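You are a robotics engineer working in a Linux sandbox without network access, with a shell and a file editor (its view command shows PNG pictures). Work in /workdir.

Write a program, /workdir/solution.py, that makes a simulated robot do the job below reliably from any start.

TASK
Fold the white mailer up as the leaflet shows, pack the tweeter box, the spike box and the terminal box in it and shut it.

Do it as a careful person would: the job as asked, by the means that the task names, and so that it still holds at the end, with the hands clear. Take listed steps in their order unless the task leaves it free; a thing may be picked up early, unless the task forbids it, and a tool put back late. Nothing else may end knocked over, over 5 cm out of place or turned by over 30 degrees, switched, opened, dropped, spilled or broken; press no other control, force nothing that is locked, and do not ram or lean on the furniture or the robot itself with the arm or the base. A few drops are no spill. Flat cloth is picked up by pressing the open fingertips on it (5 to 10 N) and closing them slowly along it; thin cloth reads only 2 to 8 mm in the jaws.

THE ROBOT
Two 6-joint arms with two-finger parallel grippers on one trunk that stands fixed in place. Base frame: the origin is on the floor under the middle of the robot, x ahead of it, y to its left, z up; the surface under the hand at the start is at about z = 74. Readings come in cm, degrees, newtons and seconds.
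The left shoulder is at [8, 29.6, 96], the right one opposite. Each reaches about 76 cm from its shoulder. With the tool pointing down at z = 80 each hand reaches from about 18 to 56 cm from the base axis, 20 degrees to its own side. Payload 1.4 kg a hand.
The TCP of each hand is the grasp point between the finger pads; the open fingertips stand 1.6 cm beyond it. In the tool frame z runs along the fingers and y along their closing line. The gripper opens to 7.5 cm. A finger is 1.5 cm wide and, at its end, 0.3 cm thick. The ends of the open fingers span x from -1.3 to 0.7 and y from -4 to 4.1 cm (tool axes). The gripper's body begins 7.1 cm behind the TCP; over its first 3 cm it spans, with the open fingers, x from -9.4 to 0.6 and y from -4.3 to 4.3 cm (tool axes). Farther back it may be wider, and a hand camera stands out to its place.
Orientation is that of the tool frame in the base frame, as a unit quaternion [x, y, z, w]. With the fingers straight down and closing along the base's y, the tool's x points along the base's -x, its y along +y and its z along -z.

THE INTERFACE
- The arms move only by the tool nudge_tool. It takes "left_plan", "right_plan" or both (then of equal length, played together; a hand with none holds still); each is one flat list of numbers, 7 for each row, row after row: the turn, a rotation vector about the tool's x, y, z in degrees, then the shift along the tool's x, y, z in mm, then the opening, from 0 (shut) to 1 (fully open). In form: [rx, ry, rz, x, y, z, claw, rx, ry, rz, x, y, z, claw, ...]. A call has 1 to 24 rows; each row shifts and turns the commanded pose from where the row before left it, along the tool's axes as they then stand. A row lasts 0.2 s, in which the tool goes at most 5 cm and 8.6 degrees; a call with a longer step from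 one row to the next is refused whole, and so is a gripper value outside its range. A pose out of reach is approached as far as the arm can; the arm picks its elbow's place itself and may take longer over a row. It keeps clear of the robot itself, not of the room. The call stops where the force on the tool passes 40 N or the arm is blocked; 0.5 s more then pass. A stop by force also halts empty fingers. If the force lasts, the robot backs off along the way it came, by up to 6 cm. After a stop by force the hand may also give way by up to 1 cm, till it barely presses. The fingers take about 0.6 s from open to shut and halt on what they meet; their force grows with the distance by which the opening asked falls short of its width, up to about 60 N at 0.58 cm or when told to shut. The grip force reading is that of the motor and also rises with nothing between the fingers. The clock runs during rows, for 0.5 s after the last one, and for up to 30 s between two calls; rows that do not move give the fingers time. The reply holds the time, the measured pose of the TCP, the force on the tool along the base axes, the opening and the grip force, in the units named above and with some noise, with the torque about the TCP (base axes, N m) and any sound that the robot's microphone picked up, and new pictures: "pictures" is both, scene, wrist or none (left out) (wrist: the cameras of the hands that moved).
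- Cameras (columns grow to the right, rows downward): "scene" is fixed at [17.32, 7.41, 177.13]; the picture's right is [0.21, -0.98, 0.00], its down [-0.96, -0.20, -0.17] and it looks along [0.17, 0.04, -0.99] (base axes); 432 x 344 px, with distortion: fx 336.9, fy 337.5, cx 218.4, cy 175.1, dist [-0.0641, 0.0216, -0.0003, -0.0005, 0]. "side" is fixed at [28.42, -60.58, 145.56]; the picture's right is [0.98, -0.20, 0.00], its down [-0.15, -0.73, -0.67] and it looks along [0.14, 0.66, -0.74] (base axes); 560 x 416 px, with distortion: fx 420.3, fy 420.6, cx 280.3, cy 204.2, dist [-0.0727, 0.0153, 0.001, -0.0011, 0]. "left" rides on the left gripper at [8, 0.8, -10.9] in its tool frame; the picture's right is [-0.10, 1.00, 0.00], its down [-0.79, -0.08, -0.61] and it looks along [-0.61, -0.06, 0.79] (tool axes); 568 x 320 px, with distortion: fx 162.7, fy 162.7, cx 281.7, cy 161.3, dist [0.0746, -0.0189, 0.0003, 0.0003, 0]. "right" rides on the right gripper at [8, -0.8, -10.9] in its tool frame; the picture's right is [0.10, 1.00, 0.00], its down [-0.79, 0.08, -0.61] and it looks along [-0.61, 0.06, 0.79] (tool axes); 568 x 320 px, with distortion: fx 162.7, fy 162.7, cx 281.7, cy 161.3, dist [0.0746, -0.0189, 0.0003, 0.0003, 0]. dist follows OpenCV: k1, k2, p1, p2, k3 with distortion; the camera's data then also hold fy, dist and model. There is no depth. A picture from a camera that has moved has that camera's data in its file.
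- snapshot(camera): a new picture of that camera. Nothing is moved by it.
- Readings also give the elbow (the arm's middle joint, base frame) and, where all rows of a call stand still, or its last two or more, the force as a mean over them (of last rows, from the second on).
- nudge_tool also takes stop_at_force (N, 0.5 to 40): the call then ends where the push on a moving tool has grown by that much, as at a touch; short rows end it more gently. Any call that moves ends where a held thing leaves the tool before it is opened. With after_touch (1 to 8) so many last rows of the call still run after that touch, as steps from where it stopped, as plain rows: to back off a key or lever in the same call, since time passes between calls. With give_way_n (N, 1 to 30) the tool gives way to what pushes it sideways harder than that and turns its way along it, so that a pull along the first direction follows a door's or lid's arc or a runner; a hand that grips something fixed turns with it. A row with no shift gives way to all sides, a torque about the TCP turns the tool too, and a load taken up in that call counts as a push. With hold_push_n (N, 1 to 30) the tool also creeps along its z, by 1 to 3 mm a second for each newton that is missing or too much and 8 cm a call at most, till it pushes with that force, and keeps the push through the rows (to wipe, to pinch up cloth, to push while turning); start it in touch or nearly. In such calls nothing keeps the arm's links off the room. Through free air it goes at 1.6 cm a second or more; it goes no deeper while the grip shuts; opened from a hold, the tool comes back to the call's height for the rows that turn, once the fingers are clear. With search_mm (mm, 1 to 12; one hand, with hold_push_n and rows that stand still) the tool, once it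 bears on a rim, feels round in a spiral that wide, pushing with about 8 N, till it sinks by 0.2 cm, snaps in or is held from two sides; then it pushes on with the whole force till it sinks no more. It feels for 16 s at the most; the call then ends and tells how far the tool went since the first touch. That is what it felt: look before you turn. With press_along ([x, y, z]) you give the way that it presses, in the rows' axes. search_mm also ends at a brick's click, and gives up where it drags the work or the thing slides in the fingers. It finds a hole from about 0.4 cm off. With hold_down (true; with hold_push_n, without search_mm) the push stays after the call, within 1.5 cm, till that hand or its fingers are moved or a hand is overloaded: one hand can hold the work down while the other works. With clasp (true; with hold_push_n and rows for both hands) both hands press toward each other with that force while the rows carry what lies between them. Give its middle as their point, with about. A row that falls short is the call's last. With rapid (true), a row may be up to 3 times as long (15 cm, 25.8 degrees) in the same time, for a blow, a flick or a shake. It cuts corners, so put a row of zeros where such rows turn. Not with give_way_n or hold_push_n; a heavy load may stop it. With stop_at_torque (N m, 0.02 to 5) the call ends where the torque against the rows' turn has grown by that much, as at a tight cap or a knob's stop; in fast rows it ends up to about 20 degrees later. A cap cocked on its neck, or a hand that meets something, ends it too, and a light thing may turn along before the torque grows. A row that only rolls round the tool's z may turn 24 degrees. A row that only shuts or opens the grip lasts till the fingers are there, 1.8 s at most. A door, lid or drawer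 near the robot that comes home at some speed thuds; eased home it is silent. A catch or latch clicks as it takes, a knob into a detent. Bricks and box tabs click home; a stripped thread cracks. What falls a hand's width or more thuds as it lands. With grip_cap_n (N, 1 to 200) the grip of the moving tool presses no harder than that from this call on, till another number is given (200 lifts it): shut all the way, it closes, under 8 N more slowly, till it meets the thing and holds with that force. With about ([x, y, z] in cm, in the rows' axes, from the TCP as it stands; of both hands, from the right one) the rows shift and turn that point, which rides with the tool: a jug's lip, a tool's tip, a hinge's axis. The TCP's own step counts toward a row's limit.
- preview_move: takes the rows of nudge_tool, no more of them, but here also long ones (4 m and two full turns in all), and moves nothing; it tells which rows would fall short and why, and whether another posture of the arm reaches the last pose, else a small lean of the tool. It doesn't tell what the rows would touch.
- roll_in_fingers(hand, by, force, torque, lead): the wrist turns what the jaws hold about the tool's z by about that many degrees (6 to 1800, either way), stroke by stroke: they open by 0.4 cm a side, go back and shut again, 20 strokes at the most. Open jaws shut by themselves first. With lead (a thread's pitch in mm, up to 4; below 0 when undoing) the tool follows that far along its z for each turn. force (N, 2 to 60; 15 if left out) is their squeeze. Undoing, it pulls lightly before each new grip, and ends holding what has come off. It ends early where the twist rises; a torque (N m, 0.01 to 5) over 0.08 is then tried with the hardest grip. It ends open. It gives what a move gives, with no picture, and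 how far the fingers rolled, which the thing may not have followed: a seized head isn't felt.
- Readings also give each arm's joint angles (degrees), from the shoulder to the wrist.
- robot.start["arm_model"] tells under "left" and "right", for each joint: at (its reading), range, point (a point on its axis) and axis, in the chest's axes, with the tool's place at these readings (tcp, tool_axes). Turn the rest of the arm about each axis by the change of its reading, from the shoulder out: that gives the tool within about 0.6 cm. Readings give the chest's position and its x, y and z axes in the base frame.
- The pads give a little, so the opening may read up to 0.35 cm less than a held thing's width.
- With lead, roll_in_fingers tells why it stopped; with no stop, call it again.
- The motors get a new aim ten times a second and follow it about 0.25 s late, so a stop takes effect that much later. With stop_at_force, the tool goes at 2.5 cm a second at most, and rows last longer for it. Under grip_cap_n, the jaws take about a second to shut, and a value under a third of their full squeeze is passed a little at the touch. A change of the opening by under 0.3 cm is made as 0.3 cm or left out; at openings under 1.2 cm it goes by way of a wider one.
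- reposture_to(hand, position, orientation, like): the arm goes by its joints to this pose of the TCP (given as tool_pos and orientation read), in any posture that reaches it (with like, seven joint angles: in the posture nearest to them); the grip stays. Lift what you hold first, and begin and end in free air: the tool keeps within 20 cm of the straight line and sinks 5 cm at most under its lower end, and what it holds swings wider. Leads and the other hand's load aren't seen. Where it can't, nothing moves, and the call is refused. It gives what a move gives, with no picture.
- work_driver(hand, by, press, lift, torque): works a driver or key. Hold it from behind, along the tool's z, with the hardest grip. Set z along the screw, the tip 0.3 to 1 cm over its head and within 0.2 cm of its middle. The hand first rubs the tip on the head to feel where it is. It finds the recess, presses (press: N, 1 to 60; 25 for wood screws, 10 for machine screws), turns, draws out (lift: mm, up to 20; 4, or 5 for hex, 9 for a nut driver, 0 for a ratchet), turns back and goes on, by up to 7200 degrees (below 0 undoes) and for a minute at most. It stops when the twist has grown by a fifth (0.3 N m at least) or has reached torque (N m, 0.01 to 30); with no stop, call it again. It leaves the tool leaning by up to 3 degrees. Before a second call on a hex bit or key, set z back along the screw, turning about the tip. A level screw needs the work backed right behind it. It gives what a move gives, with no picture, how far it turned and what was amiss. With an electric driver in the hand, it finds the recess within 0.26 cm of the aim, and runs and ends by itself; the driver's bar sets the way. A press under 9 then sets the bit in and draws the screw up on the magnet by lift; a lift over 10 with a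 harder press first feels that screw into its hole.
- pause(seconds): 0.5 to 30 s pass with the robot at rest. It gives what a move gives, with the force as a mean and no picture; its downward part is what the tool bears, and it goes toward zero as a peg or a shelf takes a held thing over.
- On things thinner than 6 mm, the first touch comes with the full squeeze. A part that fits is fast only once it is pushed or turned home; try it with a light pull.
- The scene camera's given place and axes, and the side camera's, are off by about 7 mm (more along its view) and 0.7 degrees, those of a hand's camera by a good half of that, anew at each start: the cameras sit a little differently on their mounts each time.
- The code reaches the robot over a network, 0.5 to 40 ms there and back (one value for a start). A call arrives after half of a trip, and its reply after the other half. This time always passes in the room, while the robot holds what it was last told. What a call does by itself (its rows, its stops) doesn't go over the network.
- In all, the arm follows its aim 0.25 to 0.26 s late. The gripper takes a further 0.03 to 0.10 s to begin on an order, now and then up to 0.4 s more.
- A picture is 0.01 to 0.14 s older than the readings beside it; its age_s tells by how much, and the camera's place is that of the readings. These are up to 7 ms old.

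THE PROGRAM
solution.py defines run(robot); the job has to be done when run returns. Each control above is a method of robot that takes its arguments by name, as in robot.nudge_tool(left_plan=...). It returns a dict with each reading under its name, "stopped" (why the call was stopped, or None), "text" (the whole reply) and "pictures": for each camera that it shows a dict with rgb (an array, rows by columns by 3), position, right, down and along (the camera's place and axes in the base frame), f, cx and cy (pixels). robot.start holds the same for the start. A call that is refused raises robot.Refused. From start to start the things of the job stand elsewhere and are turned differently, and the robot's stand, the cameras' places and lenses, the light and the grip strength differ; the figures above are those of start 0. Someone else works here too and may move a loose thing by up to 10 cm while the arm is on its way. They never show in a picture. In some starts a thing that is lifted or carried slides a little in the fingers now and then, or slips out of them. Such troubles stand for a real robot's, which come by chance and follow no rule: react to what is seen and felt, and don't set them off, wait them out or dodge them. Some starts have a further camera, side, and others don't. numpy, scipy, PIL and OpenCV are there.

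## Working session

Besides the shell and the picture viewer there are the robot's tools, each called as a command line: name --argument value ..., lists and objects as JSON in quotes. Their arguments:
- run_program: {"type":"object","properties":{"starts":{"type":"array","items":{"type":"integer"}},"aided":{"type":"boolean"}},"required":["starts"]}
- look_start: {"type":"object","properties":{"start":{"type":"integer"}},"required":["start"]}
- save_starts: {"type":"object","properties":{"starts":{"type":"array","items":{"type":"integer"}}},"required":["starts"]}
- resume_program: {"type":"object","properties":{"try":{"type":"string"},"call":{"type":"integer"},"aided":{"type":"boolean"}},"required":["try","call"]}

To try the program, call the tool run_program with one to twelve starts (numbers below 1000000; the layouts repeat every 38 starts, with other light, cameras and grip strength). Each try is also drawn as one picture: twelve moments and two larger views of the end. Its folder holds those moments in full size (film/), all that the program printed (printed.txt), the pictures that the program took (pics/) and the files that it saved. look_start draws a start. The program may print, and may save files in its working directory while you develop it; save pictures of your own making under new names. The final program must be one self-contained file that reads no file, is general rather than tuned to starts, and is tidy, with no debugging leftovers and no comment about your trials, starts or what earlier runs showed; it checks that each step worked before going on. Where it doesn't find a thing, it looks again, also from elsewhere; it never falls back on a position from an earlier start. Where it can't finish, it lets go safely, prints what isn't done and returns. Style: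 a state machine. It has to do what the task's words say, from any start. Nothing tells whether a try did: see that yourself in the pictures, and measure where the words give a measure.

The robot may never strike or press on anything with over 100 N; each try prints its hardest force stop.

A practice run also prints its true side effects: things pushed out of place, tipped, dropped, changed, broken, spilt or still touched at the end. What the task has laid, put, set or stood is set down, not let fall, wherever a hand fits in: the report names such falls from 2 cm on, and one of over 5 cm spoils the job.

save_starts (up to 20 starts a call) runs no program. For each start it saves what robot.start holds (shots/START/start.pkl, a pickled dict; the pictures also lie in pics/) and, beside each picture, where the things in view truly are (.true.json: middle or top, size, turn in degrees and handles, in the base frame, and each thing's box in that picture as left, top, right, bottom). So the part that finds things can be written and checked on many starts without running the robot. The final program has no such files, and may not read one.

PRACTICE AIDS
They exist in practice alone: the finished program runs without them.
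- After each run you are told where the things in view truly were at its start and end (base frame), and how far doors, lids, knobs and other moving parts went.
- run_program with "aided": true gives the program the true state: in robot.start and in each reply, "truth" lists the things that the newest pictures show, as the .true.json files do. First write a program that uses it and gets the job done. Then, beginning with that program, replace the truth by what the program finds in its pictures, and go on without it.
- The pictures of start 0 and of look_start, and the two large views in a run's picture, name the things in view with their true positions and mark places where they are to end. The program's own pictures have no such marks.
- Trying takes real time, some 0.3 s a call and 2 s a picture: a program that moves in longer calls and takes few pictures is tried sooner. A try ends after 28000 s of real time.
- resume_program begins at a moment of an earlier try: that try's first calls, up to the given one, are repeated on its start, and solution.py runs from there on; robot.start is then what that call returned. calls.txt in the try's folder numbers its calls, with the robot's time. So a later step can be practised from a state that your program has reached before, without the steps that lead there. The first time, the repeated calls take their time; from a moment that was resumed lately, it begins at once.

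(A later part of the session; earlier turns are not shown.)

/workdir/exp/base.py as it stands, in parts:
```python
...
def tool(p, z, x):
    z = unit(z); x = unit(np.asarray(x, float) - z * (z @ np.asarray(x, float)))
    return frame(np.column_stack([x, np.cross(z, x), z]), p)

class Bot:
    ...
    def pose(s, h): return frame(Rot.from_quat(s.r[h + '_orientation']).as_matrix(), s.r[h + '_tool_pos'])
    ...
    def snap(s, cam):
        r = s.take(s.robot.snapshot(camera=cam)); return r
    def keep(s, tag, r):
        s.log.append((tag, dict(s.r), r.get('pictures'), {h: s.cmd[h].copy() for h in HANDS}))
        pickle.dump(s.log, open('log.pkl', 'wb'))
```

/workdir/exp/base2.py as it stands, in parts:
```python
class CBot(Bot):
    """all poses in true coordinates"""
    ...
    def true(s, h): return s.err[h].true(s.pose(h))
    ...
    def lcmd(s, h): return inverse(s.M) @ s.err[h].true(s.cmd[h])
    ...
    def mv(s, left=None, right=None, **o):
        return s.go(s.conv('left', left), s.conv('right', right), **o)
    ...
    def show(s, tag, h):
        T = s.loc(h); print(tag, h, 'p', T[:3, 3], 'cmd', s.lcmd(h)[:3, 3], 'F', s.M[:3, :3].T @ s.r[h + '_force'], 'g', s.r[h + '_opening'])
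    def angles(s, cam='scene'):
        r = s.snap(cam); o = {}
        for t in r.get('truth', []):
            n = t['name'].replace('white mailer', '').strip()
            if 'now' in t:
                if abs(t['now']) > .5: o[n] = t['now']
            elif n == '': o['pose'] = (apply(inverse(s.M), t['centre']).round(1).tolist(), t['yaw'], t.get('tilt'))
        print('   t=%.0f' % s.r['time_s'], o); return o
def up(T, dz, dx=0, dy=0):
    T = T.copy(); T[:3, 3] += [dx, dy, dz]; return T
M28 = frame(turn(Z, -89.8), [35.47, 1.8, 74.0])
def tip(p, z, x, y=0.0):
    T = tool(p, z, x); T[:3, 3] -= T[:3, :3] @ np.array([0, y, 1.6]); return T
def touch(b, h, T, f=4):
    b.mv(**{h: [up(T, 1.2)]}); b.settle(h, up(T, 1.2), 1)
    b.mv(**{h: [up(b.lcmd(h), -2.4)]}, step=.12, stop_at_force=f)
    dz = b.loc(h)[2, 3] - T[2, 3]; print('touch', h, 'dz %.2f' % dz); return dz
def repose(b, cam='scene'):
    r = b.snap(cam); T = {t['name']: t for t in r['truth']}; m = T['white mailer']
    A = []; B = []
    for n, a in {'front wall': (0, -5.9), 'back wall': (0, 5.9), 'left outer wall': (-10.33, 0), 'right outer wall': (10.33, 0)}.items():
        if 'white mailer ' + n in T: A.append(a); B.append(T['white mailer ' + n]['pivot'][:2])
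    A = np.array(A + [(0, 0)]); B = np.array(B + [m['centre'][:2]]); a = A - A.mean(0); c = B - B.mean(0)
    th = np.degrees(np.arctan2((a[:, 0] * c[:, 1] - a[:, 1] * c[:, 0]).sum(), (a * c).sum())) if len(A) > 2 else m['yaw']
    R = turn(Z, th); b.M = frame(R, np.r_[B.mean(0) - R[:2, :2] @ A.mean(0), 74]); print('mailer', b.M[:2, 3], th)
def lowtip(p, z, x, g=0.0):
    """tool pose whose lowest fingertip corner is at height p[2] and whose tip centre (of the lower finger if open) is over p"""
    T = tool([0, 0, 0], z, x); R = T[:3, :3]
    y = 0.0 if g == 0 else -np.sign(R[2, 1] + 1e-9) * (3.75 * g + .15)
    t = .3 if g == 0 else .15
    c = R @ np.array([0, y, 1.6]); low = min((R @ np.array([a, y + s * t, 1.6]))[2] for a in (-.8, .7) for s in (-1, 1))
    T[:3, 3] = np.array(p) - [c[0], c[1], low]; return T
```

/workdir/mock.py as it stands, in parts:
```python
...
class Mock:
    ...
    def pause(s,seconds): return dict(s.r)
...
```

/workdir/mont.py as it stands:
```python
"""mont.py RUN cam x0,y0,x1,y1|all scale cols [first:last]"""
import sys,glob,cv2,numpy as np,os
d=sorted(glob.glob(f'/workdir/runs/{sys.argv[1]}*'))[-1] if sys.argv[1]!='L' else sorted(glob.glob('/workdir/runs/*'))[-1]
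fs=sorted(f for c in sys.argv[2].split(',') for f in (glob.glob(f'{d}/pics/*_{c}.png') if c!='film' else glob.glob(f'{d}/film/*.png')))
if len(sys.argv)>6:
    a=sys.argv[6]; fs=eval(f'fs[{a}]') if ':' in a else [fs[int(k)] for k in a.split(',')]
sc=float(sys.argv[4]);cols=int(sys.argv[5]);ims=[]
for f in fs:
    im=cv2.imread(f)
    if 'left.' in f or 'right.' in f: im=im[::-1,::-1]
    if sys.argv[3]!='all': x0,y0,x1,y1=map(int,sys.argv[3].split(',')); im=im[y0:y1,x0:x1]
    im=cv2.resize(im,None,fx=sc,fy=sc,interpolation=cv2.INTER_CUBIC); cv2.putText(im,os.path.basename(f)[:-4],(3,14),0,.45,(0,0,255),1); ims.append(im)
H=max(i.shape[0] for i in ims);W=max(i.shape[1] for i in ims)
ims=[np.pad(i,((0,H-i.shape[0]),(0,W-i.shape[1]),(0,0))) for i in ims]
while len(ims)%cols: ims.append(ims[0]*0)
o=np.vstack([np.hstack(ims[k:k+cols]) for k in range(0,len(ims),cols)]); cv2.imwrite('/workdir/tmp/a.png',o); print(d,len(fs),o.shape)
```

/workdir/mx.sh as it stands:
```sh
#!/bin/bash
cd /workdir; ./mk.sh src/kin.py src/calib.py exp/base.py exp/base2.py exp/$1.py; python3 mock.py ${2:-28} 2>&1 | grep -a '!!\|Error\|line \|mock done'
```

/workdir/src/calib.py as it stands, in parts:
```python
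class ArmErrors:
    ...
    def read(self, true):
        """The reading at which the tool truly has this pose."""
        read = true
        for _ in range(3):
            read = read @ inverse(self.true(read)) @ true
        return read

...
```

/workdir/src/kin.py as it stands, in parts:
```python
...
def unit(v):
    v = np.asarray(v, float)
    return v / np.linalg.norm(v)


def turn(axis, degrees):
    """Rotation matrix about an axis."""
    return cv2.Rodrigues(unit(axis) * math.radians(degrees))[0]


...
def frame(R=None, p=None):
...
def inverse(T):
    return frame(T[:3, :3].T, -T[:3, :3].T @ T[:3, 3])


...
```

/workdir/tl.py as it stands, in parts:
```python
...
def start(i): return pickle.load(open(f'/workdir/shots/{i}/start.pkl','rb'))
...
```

run_program --starts '[28]' --aided true

```text
start 28: the program ran to its end; ended at 25 s after 17 calls; force stops 0; side effects: mailer is still touched; mailer right inner is still touched; picture: runs/015_start28/film.png
truly, at the start (base frame, cm): white mailer middle [35.5, 1.8, 74.1], turned -90.0 degrees; tweeter box middle [50.2, 34.7, 74.9], turned 11.0 degrees; white mailer inside top [35.9, 1.8, 74.3], turned -90.0 degrees; spike box middle [58.6, -23.6, 74.8], turned 80.0 degrees; terminal box middle [41.7, -29.9, 74.8], turned 43.0 degrees; white mailer left outer wall middle [35.4, 15.8, 74.1], turned to -0.0 degrees (shut 90.0, open 0.0); white mailer left front ear middle [26.0, 14.4, 74.1], turned to -0.0 degrees (shut 90.0, open 0.0); white mailer left wall top middle [35.4, 19.8, 74.1], turned to 0.0 degrees (shut 90.0, open 0.0); red lead middle [36.4, -63.0, 74.3]; white mailer front wall middle [25.9, 1.8, 74.1], turned to -0.0 degrees (shut 90.0, open 0.0); white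 mailer left back ear middle [44.8, 14.5, 74.1], turned to 0.0 degrees (shut 90.0, open 0.0); white mailer left inner wall middle [35.4, 23.7, 74.1], turned to 0.0 degrees (shut 90.0, open 0.0); white mailer back wall middle [45.0, 1.8, 74.1], turned to -0.0 degrees (shut 90.0, open 0.0); red plug middle [48.8, -60.6, 74.7], turned -90.0 degrees; red plug middle [48.8, -65.4, 74.7], turned -90.0 degrees; white mailer right front ear middle [26.1, -10.9, 74.1], turned to -0.0 degrees (shut 90.0, open 0.0)
truly, at the end (base frame, cm): white mailer middle [36.0, 0.5, 74.1], turned -89.0 degrees; tweeter box middle [50.2, 34.7, 74.9], turned 11.0 degrees; white mailer inside top [36.4, 0.5, 74.3], turned -89.0 degrees; spike box middle [58.6, -23.6, 74.8], turned 80.0 degrees; terminal box middle [41.7, -29.9, 74.8], turned 43.0 degrees; white mailer right inner wall middle [36.4, -21.3, 75.5], turned to 3.2 degrees (shut 90.0, open 0.0); white mailer right wall top middle [36.3, -17.4, 74.7], turned to 3.4 degrees (shut 90.0, open 0.0); white mailer right outer wall middle [36.3, -13.5, 74.4], turned to 4.2 degrees (shut 90.0, open 0.0); white mailer back wall middle [45.6, 0.7, 74.1], turned to 0.0 degrees (shut 90.0, open 0.0); white mailer front wall middle [26.5, 0.4, 74.2], turned to 0.1 degrees (shut 90.0, open 0.0); white mailer right back ear middle [45.6, -11.9, 74.2], turned to 0.0 degrees (shut 90.0, open 0.0); white mailer right front ear middle [26.8, -12.3, 74.2], turned to 0.0 degrees (shut 90.0, open 0.0); white mailer left outer wall middle [35.7, 14.5, 74.2], turned to 0.1 degrees (shut 90.0, open 0.0); white mailer lid middle [54.9, 0.9, 74.2], turned to -0.0 degrees (shut 90.0, open 0.0); white mailer left back ear middle [45.2, 13.3, 74.2], turned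 to 0.0 degrees (shut 90.0, open 0.0); white mailer left front ear middle [26.4, 13.0, 74.2], turned to -0.0 degrees (shut 90.0, open 0.0)
truly, parts that move: white mailer left outer wall turns from 90 (shut) to 0 (open) degrees: -0 at the start, -0 to 0.1 on the way, 0.1 at the end; white mailer left front ear turns from 90 (shut) to 0 (open) degrees: -0 at the start, -0 to -0 on the way, -0 at the end; white mailer left wall top turns from 90 (shut) to 0 (open) degrees: 0 at the start, 0 to 0 on the way, 0 at the end; white mailer front wall turns from 90 (shut) to 0 (open) degrees: -0 at the start, -0 to 0.1 on the way, 0.1 at the end; white mailer left back ear turns from 90 (shut) to 0 (open) degrees: 0 at the start, 0 to 0 on the way, 0 at the end; white mailer left inner wall turns from 90 (shut) to 0 (open) degrees: 0 at the start, 0 to 0 on the way, 0 at the end; white mailer back wall turns from 90 (shut) to 0 (open) degrees: -0 at the start, -0 to -0 on the way, 0 at the end; white mailer right front ear turns from 90 (shut) to 0 (open) degrees: -0 at the start, -0 to -0 on the way, 0 at the end
touch left dz 0.22
press left p [5.91 0.68 1.66] cmd [5.91 0.68 1.66] F [-6.81 -2.78 14.9 ] g 0.0
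mailer [35.92  0.68] -89.1351238164156
touch right dz 0.28
touch right p [26.61  0.15  1.88] cmd [26.61  0.15  1.88] F [1.11 0.58 0.2 ] g 0.0
in right p [25.6  -0.11  1.85] cmd [25.4  -0.    1.68] F [ 1.38 -1.02  1.4 ] g 0.0
   t=20 {'pose': ([0.2, 0.1, 0.1], -89.0, 0)}
in right p [25.28 -0.08  1.85] cmd [23.9  -0.    1.68] F [ 3.3  -0.05  2.  ] g 0.0
in left p [4.91 0.24 1.63] cmd [4.79 0.17 1.66] F [-7.55 -3.39 17.9 ] g 0.0
up right p [25.31 -0.15  2.04] cmd [23.9  -0.    2.58] F [ 3.71  0.44 -1.3 ] g 0.0
     {'right outer wall': 0.4}
up right p [25.27 -0.18  2.75] cmd [23.9  -0.    3.28] F [ 3.11  0.35 -1.2 ] g 0.0
     {'right inner wall': 1.1, 'right wall top': 1.2, 'right outer wall': 2.0}
up right p [25.12 -0.17  3.87] cmd [23.9  -0.    4.38] F [ 2.52  1.36 -0.6 ] g 0.0
     {'right inner wall': 3.2, 'right wall top': 3.4, 'right outer wall': 4.2}
   t=25 {'pose': ([0.2, 0.1, 0.1], -89.0, 0), 'right inner wall': 3.2, 'right wall top': 3.4, 'right outer wall': 4.2}
in left p [4.92 0.24 1.63] cmd [4.79 0.17 1.66] F [-7.65 -2.98 17.6 ] g 0.0
```

```bash
cd /workdir; cat >> exp/base2.py <<'E'
def ang(b): return {t['name'][13:].replace('right','R').replace('left','L').replace(' wall',''): t['now'] for t in b.r.get('truth', []) if abs(t.get('now', 0)) > .5}
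def cs(a): return math.cos(math.radians(a)), math.sin(math.radians(a))
E
cat > exp/e7.py <<'E'
def run(robot):
    b = CBot(robot, 28, M28)
    H = tip([-8, 0, .28], [.3, 0, -1], -X)
    b.mv(left=[(up(H, 8), 0)], right=[(tip([27, 0, 8], -Z, -Y), 0)], step=4)
    touch(b, 'left', H)
    b.mv(left=[(b.lcmd('left'), 0, 12)], hold_push_n=18, hold_down=True); b.show('press', 'left')
    repose(b)
    P = lambda x, z, tilt=25: lowtip([x, 0, z], turn(Y, tilt) @ -Z, -Y, 0)
    b.mv(right=P(26.8, 4))
    dz = touch(b, 'right', P(26.8, 0)); b.show('touch', 'right')
    b.mv(right=[P(25.6, dz - .2), P(24.0, dz - .2)], step=.3); b.show('in', 'right')
    for x, z, t in ((23.8, 2.5, 25), (22.7, 4.5, 30), (21, 6, 40), (18, 5.5, 55), (15.5, 4, 65)):
        b.mv(right=P(x, z, t), step=.4); b.snap('side'); b.show('up', 'right'); print('     ', ang(b))
    for a in (60, 90, 120, 145):
        c, s = cs(a)
        b.mv(right=[P(10.33 + 5.5 * cs(k)[0] + .4 * cs(k)[1], max(3.2, 5.5 * cs(k)[1]), 65 if k < 100 else 55) for k in range(45, a + 1, 5)], step=.6); b.snap('side'); b.show('a%d' % a, 'right'); print('     ', ang(b))
        b.mv(right=[up(b.lcmd('right'), 0, 0) , P(15, 5 if a > 90 else 3.5, 65), P(22, 3, 65)], step=1); b.snap('side'); print('  rel', ang(b))
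        robot.pause(seconds=10); b.snap('side'); print('  10s', ang(b))
    robot.pause(seconds=30); b.snap('side'); print('  40s', ang(b))
    robot.pause(seconds=30); b.snap('side'); print('  70s', ang(b))
E
./mx.sh e7
```

```text
mock done 23 calls 63.69999999999999
```

run_program --starts '[28]' --aided true

```text
start 28: the program ran to its end; ended at 169 s after 51 calls; force stops 0; side effects: mailer is still touched; picture: runs/016_start28/film.png
truly, at the start (base frame, cm): white mailer middle [35.5, 1.8, 74.1], turned -90.0 degrees; tweeter box middle [50.2, 34.7, 74.9], turned 11.0 degrees; white mailer inside top [35.9, 1.8, 74.3], turned -90.0 degrees; spike box middle [58.6, -23.6, 74.8], turned 80.0 degrees; terminal box middle [41.7, -29.9, 74.8], turned 43.0 degrees; white mailer left outer wall middle [35.4, 15.8, 74.1], turned to -0.0 degrees (shut 90.0, open 0.0); white mailer left front ear middle [26.0, 14.4, 74.1], turned to -0.0 degrees (shut 90.0, open 0.0); white mailer left wall top middle [35.4, 19.8, 74.1], turned to 0.0 degrees (shut 90.0, open 0.0); red lead middle [36.4, -63.0, 74.3]; white mailer front wall middle [25.9, 1.8, 74.1], turned to -0.0 degrees (shut 90.0, open 0.0); white mailer left back ear middle [44.8, 14.5, 74.1], turned to 0.0 degrees (shut 90.0, open 0.0); white mailer left inner wall middle [35.4, 23.7, 74.1], turned to 0.0 degrees (shut 90.0, open 0.0); white mailer back wall middle [45.0, 1.8, 74.1], turned to -0.0 degrees (shut 90.0, open 0.0); red plug middle [48.8, -60.6, 74.7], turned -90.0 degrees; red plug middle [48.8, -65.4, 74.7], turned -90.0 degrees; white mailer right front ear middle [26.1, -10.9, 74.1], turned to -0.0 degrees (shut 90.0, open 0.0)
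truly, at the end (base frame, cm): white mailer middle [35.6, 1.6, 74.1], turned -90.0 degrees; tweeter box middle [50.2, 34.7, 74.9], turned 11.0 degrees; white mailer inside top [36.0, 1.6, 74.3], turned -90.0 degrees; spike box middle [58.6, -23.6, 74.8], turned 80.0 degrees; terminal box middle [41.7, -29.9, 74.8], turned 43.0 degrees; white mailer right inner wall middle [35.6, -20.3, 74.2], turned to 0.4 degrees (shut 90.0, open 0.0); white mailer left outer wall middle [35.6, 15.6, 74.2], turned to 0.0 degrees (shut 90.0, open 0.0); white mailer right wall top middle [35.6, -16.4, 74.2], turned to 0.5 degrees (shut 90.0, open 0.0); white mailer left wall top middle [35.6, 19.6, 74.2], turned to -0.0 degrees (shut 90.0, open 0.0); white mailer right outer wall middle [35.6, -12.4, 74.2], turned to 0.2 degrees (shut 90.0, open 0.0); white mailer left front ear middle [26.2, 14.2, 74.2], turned to 0.0 degrees (shut 90.0, open 0.0); white mailer left back ear middle [45.0, 14.3, 74.2], turned to 0.0 degrees (shut 90.0, open 0.0); white mailer front wall middle [26.1, 1.6, 74.2], turned to 0.0 degrees (shut 90.0, open 0.0); white mailer back wall middle [45.2, 1.6, 74.1], turned to 0.0 degrees (shut 90.0, open 0.0); white mailer left inner wall middle [35.6, 23.5, 74.2], turned to -0.0 degrees (shut 90.0, open 0.0); white mailer right back ear middle [45.0, -11.0, 74.2], turned to -0.0 degrees (shut 90.0, open 0.0)
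truly, parts that move: white mailer left outer wall turns from 90 (shut) to 0 (open) degrees: -0 at the start, -0 to -0 on the way, 0 at the end; white mailer left front ear turns from 90 (shut) to 0 (open) degrees: -0 at the start, -0 to -0 on the way, 0 at the end; white mailer left wall top turns from 90 (shut) to 0 (open) degrees: 0 at the start, 0 to 0 on the way, -0 at the end; white mailer front wall turns from 90 (shut) to 0 (open) degrees: -0 at the start, -0 to -0 on the way, 0 at the end; white mailer left back ear turns from 90 (shut) to 0 (open) degrees: 0 at the start, 0 to 0 on the way, 0 at the end; white mailer left inner wall turns from 90 (shut) to 0 (open) degrees: 0 at the start, 0 to 0 on the way, -0 at the end; white mailer back wall turns from 90 (shut) to 0 (open) degrees: -0 at the start, -0 to -0 on the way, 0 at the end; white mailer right front ear turns from 90 (shut) to 0 (open) degrees: -0 at the start, -0 to -0 on the way, -0 at the end
touch left dz 0.14
press left p [-8.28  0.04  1.7 ] cmd [-8.28  0.04  1.7 ] F [-4.62 -4.88 17.4 ] g 0.0
mailer [35.48  1.8 ] -89.79043022650254
touch right dz 0.28
touch right p [27.57 -0.21  1.86] cmd [27.57 -0.21  1.86] F [ 0.8 -0.6 -0.1] g 0.0
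in right p [25.81  0.11  1.78] cmd [24.68 -0.    1.66] F [5.5  0.08 4.2 ] g 0.0
up right p [24.61 -0.34  3.42] cmd [24.48 -0.    4.08] F [ 0.5 -0.6 -0.3] g 0.0
      {'R top': 0.6}
up right p [23.4  -0.26  5.4 ] cmd [23.5  -0.    6.04] F [ 0.4  0.2 -1.5] g 0.0
      {'R top': 0.6}
up right p [21.82 -0.07  7.19] cmd [22.03 -0.    7.42] F [ 0.5  0.7 -0.7] g 0.0
      {'R top': 0.6}
up right p [19.24  0.01  6.68] cmd [19.31 -0.    6.66] F [-0.8 -1.2  0.4] g 0.0
      {'R top': 0.6}
up right p [16.98  0.28  5.04] cmd [16.95 -0.    4.95] F [ 0.1 -0.1  0.9] g 0.0
      {'R top': 0.6}
a60 right p [14.93 -0.06  5.35] cmd [14.88 -0.    5.71] F [ 1.3  0.7 -0.8] g 0.0
      {'R top': 0.6}
  rel {'R top': 0.6}
  10s {'R top': 0.6}
a90 right p [12.23 -0.14  6.31] cmd [12.18 -0.    6.45] F [-0.1  0.8  0. ] g 0.0
      {'R top': 0.6}
  rel {'R top': 0.6}
  10s {'R top': 0.6}
a120 right p [9.34 0.12 6.21] cmd [ 9.24 -0.    5.93] F [1.  0.5 0.4] g 0.0
      {'R top': 0.6}
  rel {'R top': 0.6}
  10s {'R top': 0.6}
a145 right p [ 7.37 -0.17  4.63] cmd [7.36 0.   4.36] F [-0.1 -0.6  0.1] g 0.0
      {'R top': 0.6}
  rel {}
  10s {}
  40s {}
  70s {}
```

```bash
cd /workdir; cat runs/016*/calls.txt | head -24; ls runs/016*/film; python3 mont.py 016 side 100,80,460,360 1.2 3 0:3
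```

```text
1 3.1 s nudge_tool
2 4.3 s nudge_tool
3 5.0 s nudge_tool
4 8.3 s nudge_tool
5 11.2 s nudge_tool
6 11.2 s snapshot
7 12.7 s nudge_tool
8 13.4 s nudge_tool
9 14.1 s nudge_tool
10 17.1 s nudge_tool
11 19.9 s nudge_tool
12 21.8 s nudge_tool
13 21.8 s snapshot
14 23.6 s nudge_tool
15 23.6 s snapshot
16 25.4 s nudge_tool
17 25.4 s snapshot
18 27.3 s nudge_tool
19 27.4 s snapshot
20 29.5 s nudge_tool
21 29.5 s snapshot
22 31.1 s nudge_tool
23 31.1 s snapshot
24 34.1 s nudge_tool
00_0s.png
01_11s.png
02_17s.png
03_30s.png
04_45s.png
05_64s.png
06_69s.png
07_85s.png
08_91s.png
09_108s.png
10_139s.png
11_169s.png
/workdir/runs/016_start28 3 (336, 1296, 3)
```

View /workdir/tmp/a.png

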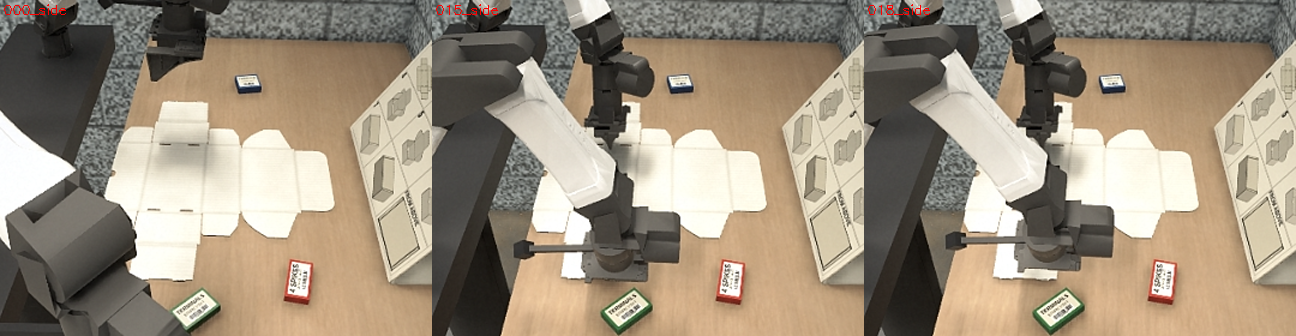

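```bash
cd /workdir; python3 - <<'E'
s=open('exp/e7.py').read()
s=s.replace("tilt=25: lowtip","tilt=0: lowtip")
s=s.replace("((23.8, 2.5, 25), (22.7, 4.5, 30), (21, 6, 40), (18, 5.5, 55), (15.5, 4, 65)):","((23.9, 2.5, 0), (23.2, 4.2, 0), (22.2, 5.5, 5), (21, 6.5, 15), (19.5, 6.5, 30), (17.5, 5.5, 50), (15.5, 4, 65)):")
s=s.replace("step=.4); b.snap('side'); b.show('up', 'right'); print('     ', ang(b))","step=.25, deg=3); b.snap('side'); b.show('up', 'right'); print('     ', ang(b))\n        if ang(b).get('R outer', 0) < 2: return")
open('exp/e7.py','w').write(s)
E
./mx.sh e7
```

```text
mock done 9 calls 21.3
```

run_program --starts '[28]' --aided true

```text
start 28: the program ran to its end; ended at 27 s after 19 calls; force stops 0; side effects: mailer is still touched; mailer right inner is still touched; picture: runs/017_start28/film.png
truly, at the start (base frame, cm): white mailer middle [35.5, 1.8, 74.1], turned -90.0 degrees; tweeter box middle [50.2, 34.7, 74.9], turned 11.0 degrees; white mailer inside top [35.9, 1.8, 74.3], turned -90.0 degrees; spike box middle [58.6, -23.6, 74.8], turned 80.0 degrees; terminal box middle [41.7, -29.9, 74.8], turned 43.0 degrees; white mailer left outer wall middle [35.4, 15.8, 74.1], turned to -0.0 degrees (shut 90.0, open 0.0); white mailer left front ear middle [26.0, 14.4, 74.1], turned to -0.0 degrees (shut 90.0, open 0.0); white mailer left wall top middle [35.4, 19.8, 74.1], turned to 0.0 degrees (shut 90.0, open 0.0); red lead middle [36.4, -63.0, 74.3]; white mailer front wall middle [25.9, 1.8, 74.1], turned to -0.0 degrees (shut 90.0, open 0.0); white mailer left back ear middle [44.8, 14.5, 74.1], turned to 0.0 degrees (shut 90.0, open 0.0); white mailer left inner wall middle [35.4, 23.7, 74.1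], turned to 0.0 degrees (shut 90.0, open 0.0); white mailer back wall middle [45.0, 1.8, 74.1], turned to -0.0 degrees (shut 90.0, open 0.0); red plug middle [48.8, -60.6, 74.7], turned -90.0 degrees; red plug middle [48.8, -65.4, 74.7], turned -90.0 degrees; white mailer right front ear middle [26.1, -10.9, 74.1], turned to -0.0 degrees (shut 90.0, open 0.0)
truly, at the end (base frame, cm): white mailer middle [35.5, 1.8, 74.1], turned -90.0 degrees; tweeter box middle [50.2, 34.7, 74.9], turned 11.0 degrees; white mailer inside top [35.9, 1.8, 74.3], turned -90.0 degrees; spike box middle [58.6, -23.6, 74.8], turned 80.0 degrees; terminal box middle [41.7, -29.9, 74.8], turned 43.0 degrees; white mailer right inner wall middle [35.5, -18.7, 77.3], turned to 16.3 degrees (shut 90.0, open 0.0); white mailer left outer wall middle [35.4, 15.8, 74.1], turned to 0.0 degrees (shut 90.0, open 0.0); white mailer right wall top middle [35.5, -16.1, 74.3], turned to 34.1 degrees (shut 90.0, open 0.0); white mailer left wall top middle [35.4, 19.8, 74.2], turned to -0.0 degrees (shut 90.0, open 0.0); white mailer left front ear middle [26.0, 14.4, 74.2], turned to 0.0 degrees (shut 90.0, open 0.0); white mailer left back ear middle [44.9, 14.5, 74.2], turned to 0.0 degrees (shut 90.0, open 0.0); white mailer right outer wall middle [35.5, -12.2, 74.1], turned to -0.0 degrees (shut 90.0, open 0.0); white mailer front wall middle [25.9, 1.8, 74.1], turned to 0.0 degrees (shut 90.0, open 0.0); white mailer back wall middle [45.0, 1.8, 74.1], turned to 0.0 degrees (shut 90.0, open 0.0); white mailer left inner wall middle [35.4, 23.7, 74.2], turned to -0.0 degrees (shut 90.0, open 0.0); white mailer right back ear middle [44.9, -10.8, 74.2], turned to -0.0 degrees (shut 90.0, open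 0.0)
truly, parts that move: white mailer left outer wall turns from 90 (shut) to 0 (open) degrees: -0 at the start, -0 to -0 on the way, 0 at the end; white mailer left front ear turns from 90 (shut) to 0 (open) degrees: -0 at the start, -0 to -0 on the way, 0 at the end; white mailer left wall top turns from 90 (shut) to 0 (open) degrees: 0 at the start, 0 to 0 on the way, -0 at the end; white mailer front wall turns from 90 (shut) to 0 (open) degrees: -0 at the start, -0 to -0 on the way, 0 at the end; white mailer left back ear turns from 90 (shut) to 0 (open) degrees: 0 at the start, 0 to 0 on the way, 0 at the end; white mailer left inner wall turns from 90 (shut) to 0 (open) degrees: 0 at the start, 0 to 0 on the way, -0 at the end; white mailer back wall turns from 90 (shut) to 0 (open) degrees: -0 at the start, -0 to -0 on the way, 0 at the end; white mailer right front ear turns from 90 (shut) to 0 (open) degrees: -0 at the start, -0 to -0 on the way, -0 at the end
touch left dz 0.14
press left p [-8.34  0.02  1.69] cmd [-8.34  0.02  1.69] F [-4.71 -2.88 17.9 ] g 0.0
mailer [35.48  1.8 ] -89.79043022650254
touch right dz 0.32
touch right p [26.76 -0.17  1.92] cmd [26.76 -0.17  1.92] F [0.8 0.1 0.2] g 0.0
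in right p [25.16 -0.16  1.86] cmd [24.   -0.    1.72] F [ 3.2  -1.11  1.5 ] g 0.0
up right p [25.06 -0.19  3.45] cmd [23.9 -0.   4.1] F [ 2.6  -0.01 -0.5 ] g 0.0
      {'R inner': 2.5, 'R top': 2.7, 'R outer': 3.4}
up right p [24.65 -0.19  5.16] cmd [23.2 -0.   5.8] F [3.8  0.29 0.2 ] g 0.0
      {'R inner': 6.2, 'R top': 6.6, 'R outer': 6.4}
up right p [24.2  -0.19  6.46] cmd [22.34 -0.    7.12] F [3.3  0.29 0.4 ] g 0.0
      {'R inner': 10.7, 'R top': 11.2, 'R outer': 7.4}
up right p [22.88 -0.19  7.6 ] cmd [21.41 -0.    8.12] F [2.81 1.69 1.5 ] g 0.0
      {'R inner': 16.3, 'R top': 34.1}
```

```bash
cd /workdir; cat >> exp/base2.py <<'E'
def hold(b, h, T, f=25):
    b.mv(**{h: [(up(T, 5), 0)]}, step=4)
    touch(b, h, T)
    d = b.true(h)[:3, :3].T @ -Z
    b.mv(**{h: [(b.lcmd(h), 0, 14)]}, hold_push_n=f, hold_down=True, press_along=[float(v) for v in d]); b.show('press', h)
E
cat > exp/e8.py <<'E'
def run(robot):
    b = CBot(robot, 28, M28)
    H = tip([-3, 1, .28], [.3, -.2, -1], -X)
    P = lambda y, z, tilt=0: lowtip([3, y, z], turn(X, tilt) @ -Z, X, 0)
    b.mv(left=[(up(H, 8), 0)], right=[(P(-14.5, 8), 0)], step=4)
    hold(b, 'left', H)
    repose(b)
    dz = touch(b, 'right', P(-14.5, 0)); b.show('touch', 'right')
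    b.mv(right=[P(-13.5, dz - .2), P(-11.3, dz - .2)], step=.3); b.show('in', 'right')
    def arc(a, r=5.3, lead=1.0):
        c, s = cs(a); return P(-5.9 - .3 - r * c + lead * s, dz + r * s + lead * c + 1.9 * s * .35)
    a0 = 0
    for a in (10, 25, 40, 55):
        b.mv(right=[arc(k) for k in range(a0, a + 1, 5)], step=.25); a0 = a; b.snap('side'); b.show('up', 'right'); print('     ', ang(b))
        if ang(b).get('front', 0) < 2: return
    b.mv(right=[up(b.lcmd('right'), 1, 0, -5)], step=1); b.angles('side')
    robot.pause(seconds=10); b.angles('side')
    b.mv(right=[P(-14.5, 3, 45), P(-13, 2.5, 55)])
    for a in (70, 90, 110, 130):
        b.mv(right=[P(-5.9 - 5.5 * cs(k)[0] - .3 * cs(k)[1], max(2.5, 5.5 * cs(k)[1]), 55) for k in range(30, a + 1, 5)], step=.6); b.snap('side'); b.show('a%d' % a, 'right'); print('     ', ang(b))
        b.mv(right=[P(-10, 4.5, 55), P(-13, 2.5, 55)], step=1); b.angles('side')
        robot.pause(seconds=10); b.angles('side')
    robot.pause(seconds=30); b.angles('side')
    robot.pause(seconds=30); b.angles('side')
E
./mx.sh e8
```

```text
mock done 9 calls 22.099999999999998
```

```bash
cd /workdir; python3 - <<'E'
s=open('exp/e8.py').read()
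i=s.index("    b.mv(right=[P(-14.5, 3, 45)")
s=s[:i]+'''    def arc2(a):
        c, s = cs(a)
        if a <= 80: return P(-5.9 - 7.25 * c - .5 - .3 + 1.0 * (1 + s) / 2, max(.8, 7.25 * s - 1.5), 10)
        return P(-5.9 - 5.7 * c - .45 * s + .8 * s, .15 + 5.7 * s + .8 * c, 10)
    a0 = 25
    for a in (70, 90, 110, 130):
        b.mv(right=up(arc2(a0), 0, 0, -2.5), step=1)
        b.mv(right=[arc2(k) for k in range(a0, a + 1, 5)], step=.6); b.snap('side'); b.show('a%d' % a, 'right'); print('     ', ang(b))
        b.mv(right=[arc2(k) for k in range(a, a - 41, -10)] + [up(arc2(a - 40), 0, 0, -2)], step=1); a0 = int(b.angles('side').get('front wall', 30)) - 5
        robot.pause(seconds=10); b.angles('side')
    robot.pause(seconds=30); b.angles('side')
    robot.pause(seconds=30); b.angles('side')
'''
open('exp/e8.py','w').write(s)
E
sed -i 's/if ang(b).get(.front., 0) < 2: return/if ang(b).get("front", 0) < 2 and not hasattr(robot, "calls"): return/' exp/e8.py; ./mx.sh e8
```

```text
mock done 28 calls 76.8
```

run_program --starts '[28]' --aided true

```text
start 28: the program ran to its end; ended at 178 s after 58 calls; force stops 0; side effects: mailer is still touched; picture: runs/018_start28/film.png
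truly, at the start (base frame, cm): white mailer middle [35.5, 1.8, 74.1], turned -90.0 degrees; tweeter box middle [50.2, 34.7, 74.9], turned 11.0 degrees; white mailer inside top [35.9, 1.8, 74.3], turned -90.0 degrees; spike box middle [58.6, -23.6, 74.8], turned 80.0 degrees; terminal box middle [41.7, -29.9, 74.8], turned 43.0 degrees; white mailer left outer wall middle [35.4, 15.8, 74.1], turned to -0.0 degrees (shut 90.0, open 0.0); white mailer left front ear middle [26.0, 14.4, 74.1], turned to -0.0 degrees (shut 90.0, open 0.0); white mailer left wall top middle [35.4, 19.8, 74.1], turned to 0.0 degrees (shut 90.0, open 0.0); red lead middle [36.4, -63.0, 74.3]; white mailer front wall middle [25.9, 1.8, 74.1], turned to -0.0 degrees (shut 90.0, open 0.0); white mailer left back ear middle [44.8, 14.5, 74.1], turned to 0.0 degrees (shut 90.0, open 0.0); white mailer left inner wall middle [35.4, 23.7, 74.1], turned to 0.0 degrees (shut 90.0, open 0.0); white mailer back wall middle [45.0, 1.8, 74.1], turned to -0.0 degrees (shut 90.0, open 0.0); red plug middle [48.8, -60.6, 74.7], turned -90.0 degrees; red plug middle [48.8, -65.4, 74.7], turned -90.0 degrees; white mailer right front ear middle [26.1, -10.9, 74.1], turned to -0.0 degrees (shut 90.0, open 0.0)
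truly, at the end (base frame, cm): white mailer middle [35.7, 1.6, 74.1], turned -89.0 degrees; tweeter box middle [50.2, 34.7, 74.9], turned 11.0 degrees; white mailer inside top [36.1, 1.6, 74.3], turned -89.0 degrees; spike box middle [58.6, -23.6, 74.8], turned 80.0 degrees; terminal box middle [41.7, -29.9, 74.8], turned 43.0 degrees; white mailer back wall middle [45.2, 1.7, 74.1], turned to 0.0 degrees (shut 90.0, open 0.0); white mailer left outer wall middle [35.5, 15.6, 74.2], turned to 0.0 degrees (shut 90.0, open 0.0); white mailer front wall middle [26.1, 1.4, 74.2], turned to 0.0 degrees (shut 90.0, open 0.0); white mailer left back ear middle [44.9, 14.4, 74.2], turned to 0.0 degrees (shut 90.0, open 0.0); white mailer left front ear middle [26.1, 14.1, 74.2], turned to 0.0 degrees (shut 90.0, open 0.0); white mailer right front ear middle [26.5, -11.2, 74.2], turned to 0.0 degrees (shut 90.0, open 0.0); white mailer left wall top middle [35.4, 19.6, 74.2], turned to -0.0 degrees (shut 90.0, open 0.0); white mailer right outer wall middle [35.9, -12.4, 74.2], turned to 0.0 degrees (shut 90.0, open 0.0); white mailer lid middle [54.6, 1.9, 74.2], turned to -0.0 degrees (shut 90.0, open 0.0); white mailer right back ear middle [45.3, -10.9, 74.2], turned to 0.0 degrees (shut 90.0, open 0.0); white mailer left inner wall middle [35.3, 23.5, 74.2], turned to -0.0 degrees (shut 90.0, open 0.0)
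truly, parts that move: white mailer left outer wall turns from 90 (shut) to 0 (open) degrees: -0 at the start, -0 to -0 on the way, 0 at the end; white mailer left front ear turns from 90 (shut) to 0 (open) degrees: -0 at the start, -0 to -0 on the way, 0 at the end; white mailer left wall top turns from 90 (shut) to 0 (open) degrees: 0 at the start, 0 to 0 on the way, -0 at the end; white mailer front wall turns from 90 (shut) to 0 (open) degrees: -0 at the start, -0 to 4.8 on the way, 0 at the end; white mailer left back ear turns from 90 (shut) to 0 (open) degrees: 0 at the start, 0 to 0 on the way, 0 at the end; white mailer left inner wall turns from 90 (shut) to 0 (open) degrees: 0 at the start, 0 to 0 on the way, -0 at the end; white mailer back wall turns from 90 (shut) to 0 (open) degrees: -0 at the start, -0 to -0 on the way, 0 at the end; white mailer right front ear turns from 90 (shut) to 0 (open) degrees: -0 at the start, -0 to -0 on the way, 0 at the end
3 {'pose': ([0.1, 0.1, 0.1], -89.0, 0)}
  >> right hand out of reach, approached as far as the arm can: row 1 (row 1: the arm would meet the robot's body; short by 0.4 cm and 1.0 degrees)
  >> right hand out of reach, approached as far as the arm can: row 17 (row 17: the arm would meet the other arm; short by 0.3 cm and 0.0 degrees)
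a70 right p [  3.17 -10.37   6.64] cmd [ 3.   -8.49  6.94] F [ 0.9 -1.   0.1] g 0.0
      {}
  >> right hand out of reach, approached as far as the arm can: row 10 (row 10: the arm would meet the robot's body; short by 0.7 cm and 0.0 degrees)
   t=51 {'pose': ([0.1, 0.1, 0.1], -89.0, 0)}
   t=51 {'pose': ([0.1, 0.1, 0.1], -89.0, 0)}
  >> right hand out of reach, approached as far as the arm can: row 1 (row 1: the arm would meet the robot's body; short by 0.5 cm and 0.0 degrees)
  >> right hand out of reach, approached as far as the arm can: row 1 (row 1: the arm would meet the other arm; short by 0.4 cm and 0.0 degrees)
a90 right p [  2.98 -10.04   6.05] cmd [ 3.   -5.83  7.48] F [ 0.9 -0.7  0.6] g 0.0
      {}
  >> right hand out of reach, approached as far as the arm can: row 10 (row 10: the arm would meet the robot's body; short by 0.4 cm and 0.0 degrees)
   t=70 {'pose': ([0.1, 0.1, 0.1], -89.0, 0)}
   t=70 {'pose': ([0.1, 0.1, 0.1], -89.0, 0)}
  >> right hand out of reach, approached as far as the arm can: row 1 (row 1: the arm would meet the robot's body; short by 0.9 cm and 0.0 degrees)
  >> right hand out of reach, approached as far as the arm can: row 1 (row 1: the arm would meet the other arm; short by 0.4 cm and 0.0 degrees)
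a110 right p [  3.19 -10.34   6.71] cmd [ 3.   -3.9   6.86] F [ 0.8 -0.1 -0.4] g 0.0
      {}
   t=89 {'pose': ([0.1, 0.1, 0.1], -89.0, 0)}
   t=89 {'pose': ([0.2, 0.2, 0.1], -89.0, 0)}
  >> right hand out of reach, approached as far as the arm can: row 1 (row 1: the arm would meet the robot's body; short by 0.3 cm and 0.0 degrees)
  >> right hand out of reach, approached as far as the arm can: row 1 (row 1: the arm would meet the other arm; short by 0.3 cm and 0.0 degrees)
a130 right p [  2.99 -11.66  10.03] cmd [ 3.   -2.25  5.63] F [ 1.79 -1.81  0.4 ] g 0.0
      {}
  >> right hand out of reach, approached as far as the arm can: row 3 (row 3: the arm would meet the other arm; short by 0.4 cm and 0.0 degrees)
   t=107 {'pose': ([0.2, 0.2, 0.1], -89.0, 0)}
   t=107 {'pose': ([0.2, 0.2, 0.1], -89.0, 0)}
   t=107 {'pose': ([0.2, 0.2, 0.1], -89.0, 0)}
   t=107 {'pose': ([0.2, 0.2, 0.1], -89.0, 0)}
```

```bash
cd /workdir; head -24 runs/018*/printed.txt | cut -c1-200; python3 mont.py 018 film all 0.8 3 1:4
```

```text
touch left dz 0.18
press left p [-3.52  1.34  1.53] cmd [-3.52  1.34  1.53] F [-4.41 -2.88 23.5 ] g 0.0
mailer [35.48  1.8 ] -89.79043022650254
touch right dz -1.44
touch right p [  3.09 -14.57   0.16] cmd [  3.29 -14.48  -0.12] F [ 0.6 -0.8  1.3] g 0.0
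in right p [  2.89 -13.59   0.06] cmd [  3.   -11.3   -0.04] F [ 0.78 -6.    2.2 ] g 0.0
up right p [  3.2  -13.3    1.32] cmd [  3.   -11.25   2.18] F [-0.31 -3.1  -1.5 ] g 0.0
      {'front': 4.8}
up right p [  3.43 -11.27   3.07] cmd [  3.   -10.58   3.58] F [ 0.1 -0.  -1.4] g 0.0
      {}
up right p [  3.17 -10.33   4.13] cmd [ 3.   -9.62  4.76] F [ 1.   0.1 -1.1] g 0.0
      {}
  >> right hand out of reach, approached as far as the arm can: row 6 (row 6: the arm would meet the other arm; short by 0.3 cm and 0.0 degrees)
up right p [  3.16 -10.32   4.15] cmd [ 3.   -8.42  5.62] F [ 0.1  0.1 -1.6] g 0.0
      {}
   t=33 {'pose': ([0.1, 0.1, 0.1], -89.0, 0)}
   t=33 {'pose': ([0.1, 0.1, 0.1], -89.0, 0)}
  >> right hand out of reach, approached as far as the arm can: row 1 (row 1: the arm would meet the robot's body; short by 0.4 cm and 1.0 degrees)
  >> right hand out of reach, approached as far as the arm can: row 17 (row 17: the arm would meet the other arm; short by 0.3 cm and 0.0 degrees)
a70 right p [  3.17 -10.37   6.64] cmd [ 3.   -8.49  6.94] F [ 0.9 -1.   0.1] g 0.0
      {}
  >> right hand out of reach, approached as far as the arm can: row 10 (row 10: the arm would meet the robot's body; short by 0.7 cm and 0.0 degrees)
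   t=51 {'pose': ([0.1, 0.1, 0.1], -89.0, 0)}
   t=51 {'pose': ([0.1, 0.1, 0.1], -89.0, 0)}
/workdir/runs/018_start28 3 (320, 1536, 3)
```

View /workdir/tmp/a.png

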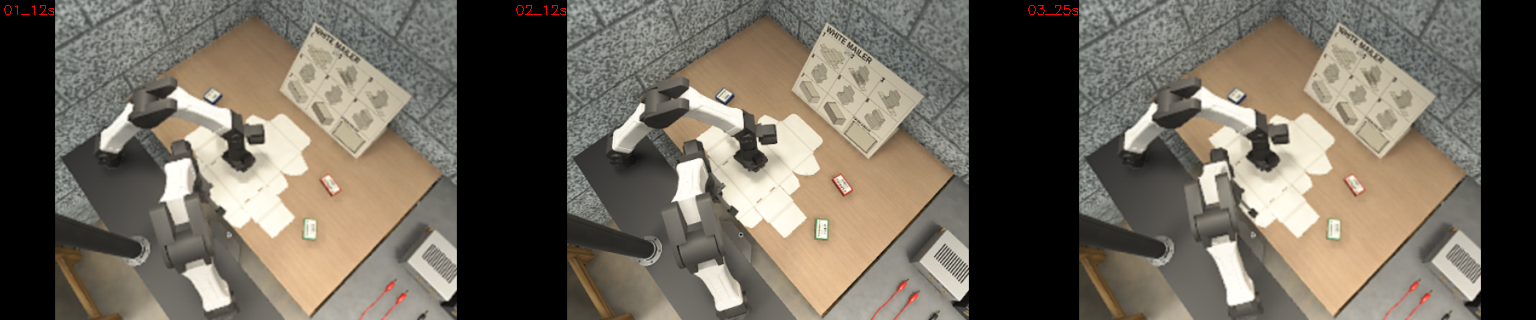

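```bash
cd /workdir; cat > exp/e9.py <<'E'
def run(robot):
    b = CBot(robot, 28, np.eye(4))
    cam = b.r['pictures']['left']; C = inverse(b.pose('left')) @ frame(np.column_stack([cam['right'], cam['down'], cam['along']]), cam['position'])
    def look(p, at):
        z = unit(np.array(at, float) - p); x = unit(np.cross(z, Z)); return frame(np.column_stack([-x, -np.cross(z, x), z]), p) @ inverse(C)
    L = tool([36, 12, 104], [0, -1, .45], [0, -.45, -1])
    L = tool([36, 14, 92], [0, -.79, -.61], [0, .61, -.79])
    b.mv(right=tool([36, -12, 84], -Z, -X), step=4)
    b.mv(left=L, step=4)
    for x, g in ((-X, 1), (-X, 0), (-Y, 0), (-Y, 1)):
        b.mv(right=(tool([36, -12, 84] if x[0] else [36, -16.4, 84], -Z, x), g, 4)); b.keep('v', b.snap('left')); b.keep('v', b.snap('side'))
E
./mx.sh e9; python3 -c "
import tl,numpy as np
m=tl.start(0)['arm_model']['right']; print(m['range'], m['at']); print(np.round(m['point'],1))"
```

```text
mock done 6 calls 13.200000000000001
[[-148.0, 173.0], [-88.0, 118.0], [0.0, 0.0], [2.0, 175.0], [-88.0, 88.0], [2.0, 178.0], [-118.0, 118.0]] [36.44, 25.11, 0.0, 80.08, 74.55, 90.38, 36.18]
[[  6.  -30.   -4.1]
 [  7.6 -28.8   0. ]
 [  7.6 -28.8   0. ]
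 [ 16.6 -22.2  23.9]
 [ 36.9  -7.2  23.3]
 [ 40.1  -4.8  15.9]
 [ 37.   -7.2  12.4]]
```

run_program --starts '[28]'

```text
start 28: the program ran to its end; ended at 15 s after 14 calls; force stops 0; side effects: none; picture: runs/019_start28/film.png
truly, at the start (base frame, cm): white mailer middle [35.5, 1.8, 74.1], turned -90.0 degrees; tweeter box middle [50.2, 34.7, 74.9], turned 11.0 degrees; white mailer inside top [35.9, 1.8, 74.3], turned -90.0 degrees; spike box middle [58.6, -23.6, 74.8], turned 80.0 degrees; terminal box middle [41.7, -29.9, 74.8], turned 43.0 degrees; white mailer left outer wall middle [35.4, 15.8, 74.1], turned to -0.0 degrees (shut 90.0, open 0.0); white mailer left front ear middle [26.0, 14.4, 74.1], turned to -0.0 degrees (shut 90.0, open 0.0); white mailer left wall top middle [35.4, 19.8, 74.1], turned to 0.0 degrees (shut 90.0, open 0.0); red lead middle [36.4, -63.0, 74.3]; white mailer front wall middle [25.9, 1.8, 74.1], turned to -0.0 degrees (shut 90.0, open 0.0); white mailer left back ear middle [44.8, 14.5, 74.1], turned to 0.0 degrees (shut 90.0, open 0.0); white mailer left inner wall middle [35.4, 23.7, 74.1], turned to 0.0 degrees (shut 90.0, open 0.0); white mailer back wall middle [45.0, 1.8, 74.1], turned to -0.0 degrees (shut 90.0, open 0.0); red plug middle [48.8, -60.6, 74.7], turned -90.0 degrees; red plug middle [48.8, -65.4, 74.7], turned -90.0 degrees; white mailer right front ear middle [26.1, -10.9, 74.1], turned to -0.0 degrees (shut 90.0, open 0.0)
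truly, at the end (base frame, cm): white mailer middle [35.5, 1.8, 74.1], turned -90.0 degrees; tweeter box middle [50.2, 34.7, 74.9], turned 11.0 degrees; white mailer inside top [35.9, 1.8, 74.3], turned -90.0 degrees; spike box middle [58.6, -23.6, 74.8], turned 80.0 degrees; terminal box middle [41.7, -29.9, 74.8], turned 43.0 degrees; white mailer right wall top middle [35.5, -16.2, 74.1], turned to 0.0 degrees (shut 90.0, open 0.0); white mailer right inner wall middle [35.5, -20.1, 74.1], turned to 0.0 degrees (shut 90.0, open 0.0); white mailer right outer wall middle [35.5, -12.2, 74.1], turned to -0.0 degrees (shut 90.0, open 0.0); white mailer right back ear middle [44.9, -10.8, 74.1], turned to 0.0 degrees (shut 90.0, open 0.0); white mailer right front ear middle [26.1, -10.9, 74.1], turned to -0.0 degrees (shut 90.0, open 0.0); white mailer left outer wall middle [35.4, 15.8, 74.1], turned to -0.0 degrees (shut 90.0, open 0.0); white mailer left wall top middle [35.4, 19.8, 74.1], turned to 0.0 degrees (shut 90.0, open 0.0); white mailer left back ear middle [44.8, 14.5, 74.1], turned to 0.0 degrees (shut 90.0, open 0.0); white mailer left inner wall middle [35.4, 23.7, 74.1], turned to 0.0 degrees (shut 90.0, open 0.0); white mailer left front ear middle [26.0, 14.4, 74.1], turned to -0.0 degrees (shut 90.0, open 0.0); white mailer right lid wing middle [54.4, -10.1, 74.1], turned to 0.0 degrees (shut 90.0, open 0.0)
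truly, parts that move: white mailer left outer wall turns from 90 (shut) to 0 (open) degrees: -0 at the start, -0 to -0 on the way, -0 at the end; white mailer left front ear turns from 90 (shut) to 0 (open) degrees: -0 at the start, -0 to -0 on the way, -0 at the end; white mailer left wall top turns from 90 (shut) to 0 (open) degrees: 0 at the start, 0 to 0 on the way, 0 at the end; white mailer front wall turns from 90 (shut) to 0 (open) degrees: -0 at the start, -0 to -0 on the way, -0 at the end; white mailer left back ear turns from 90 (shut) to 0 (open) degrees: 0 at the start, 0 to 0 on the way, 0 at the end; white mailer left inner wall turns from 90 (shut) to 0 (open) degrees: 0 at the start, 0 to 0 on the way, 0 at the end; white mailer back wall turns from 90 (shut) to 0 (open) degrees: -0 at the start, -0 to -0 on the way, -0 at the end; white mailer right front ear turns from 90 (shut) to 0 (open) degrees: -0 at the start, -0 to -0 on the way, -0 at the end
```

```bash
cd /workdir; python3 mont.py L left 160,0,420,260 2.4 2 1:5
```

```text
/workdir/runs/019_start28 4 (1248, 1248, 3)
```

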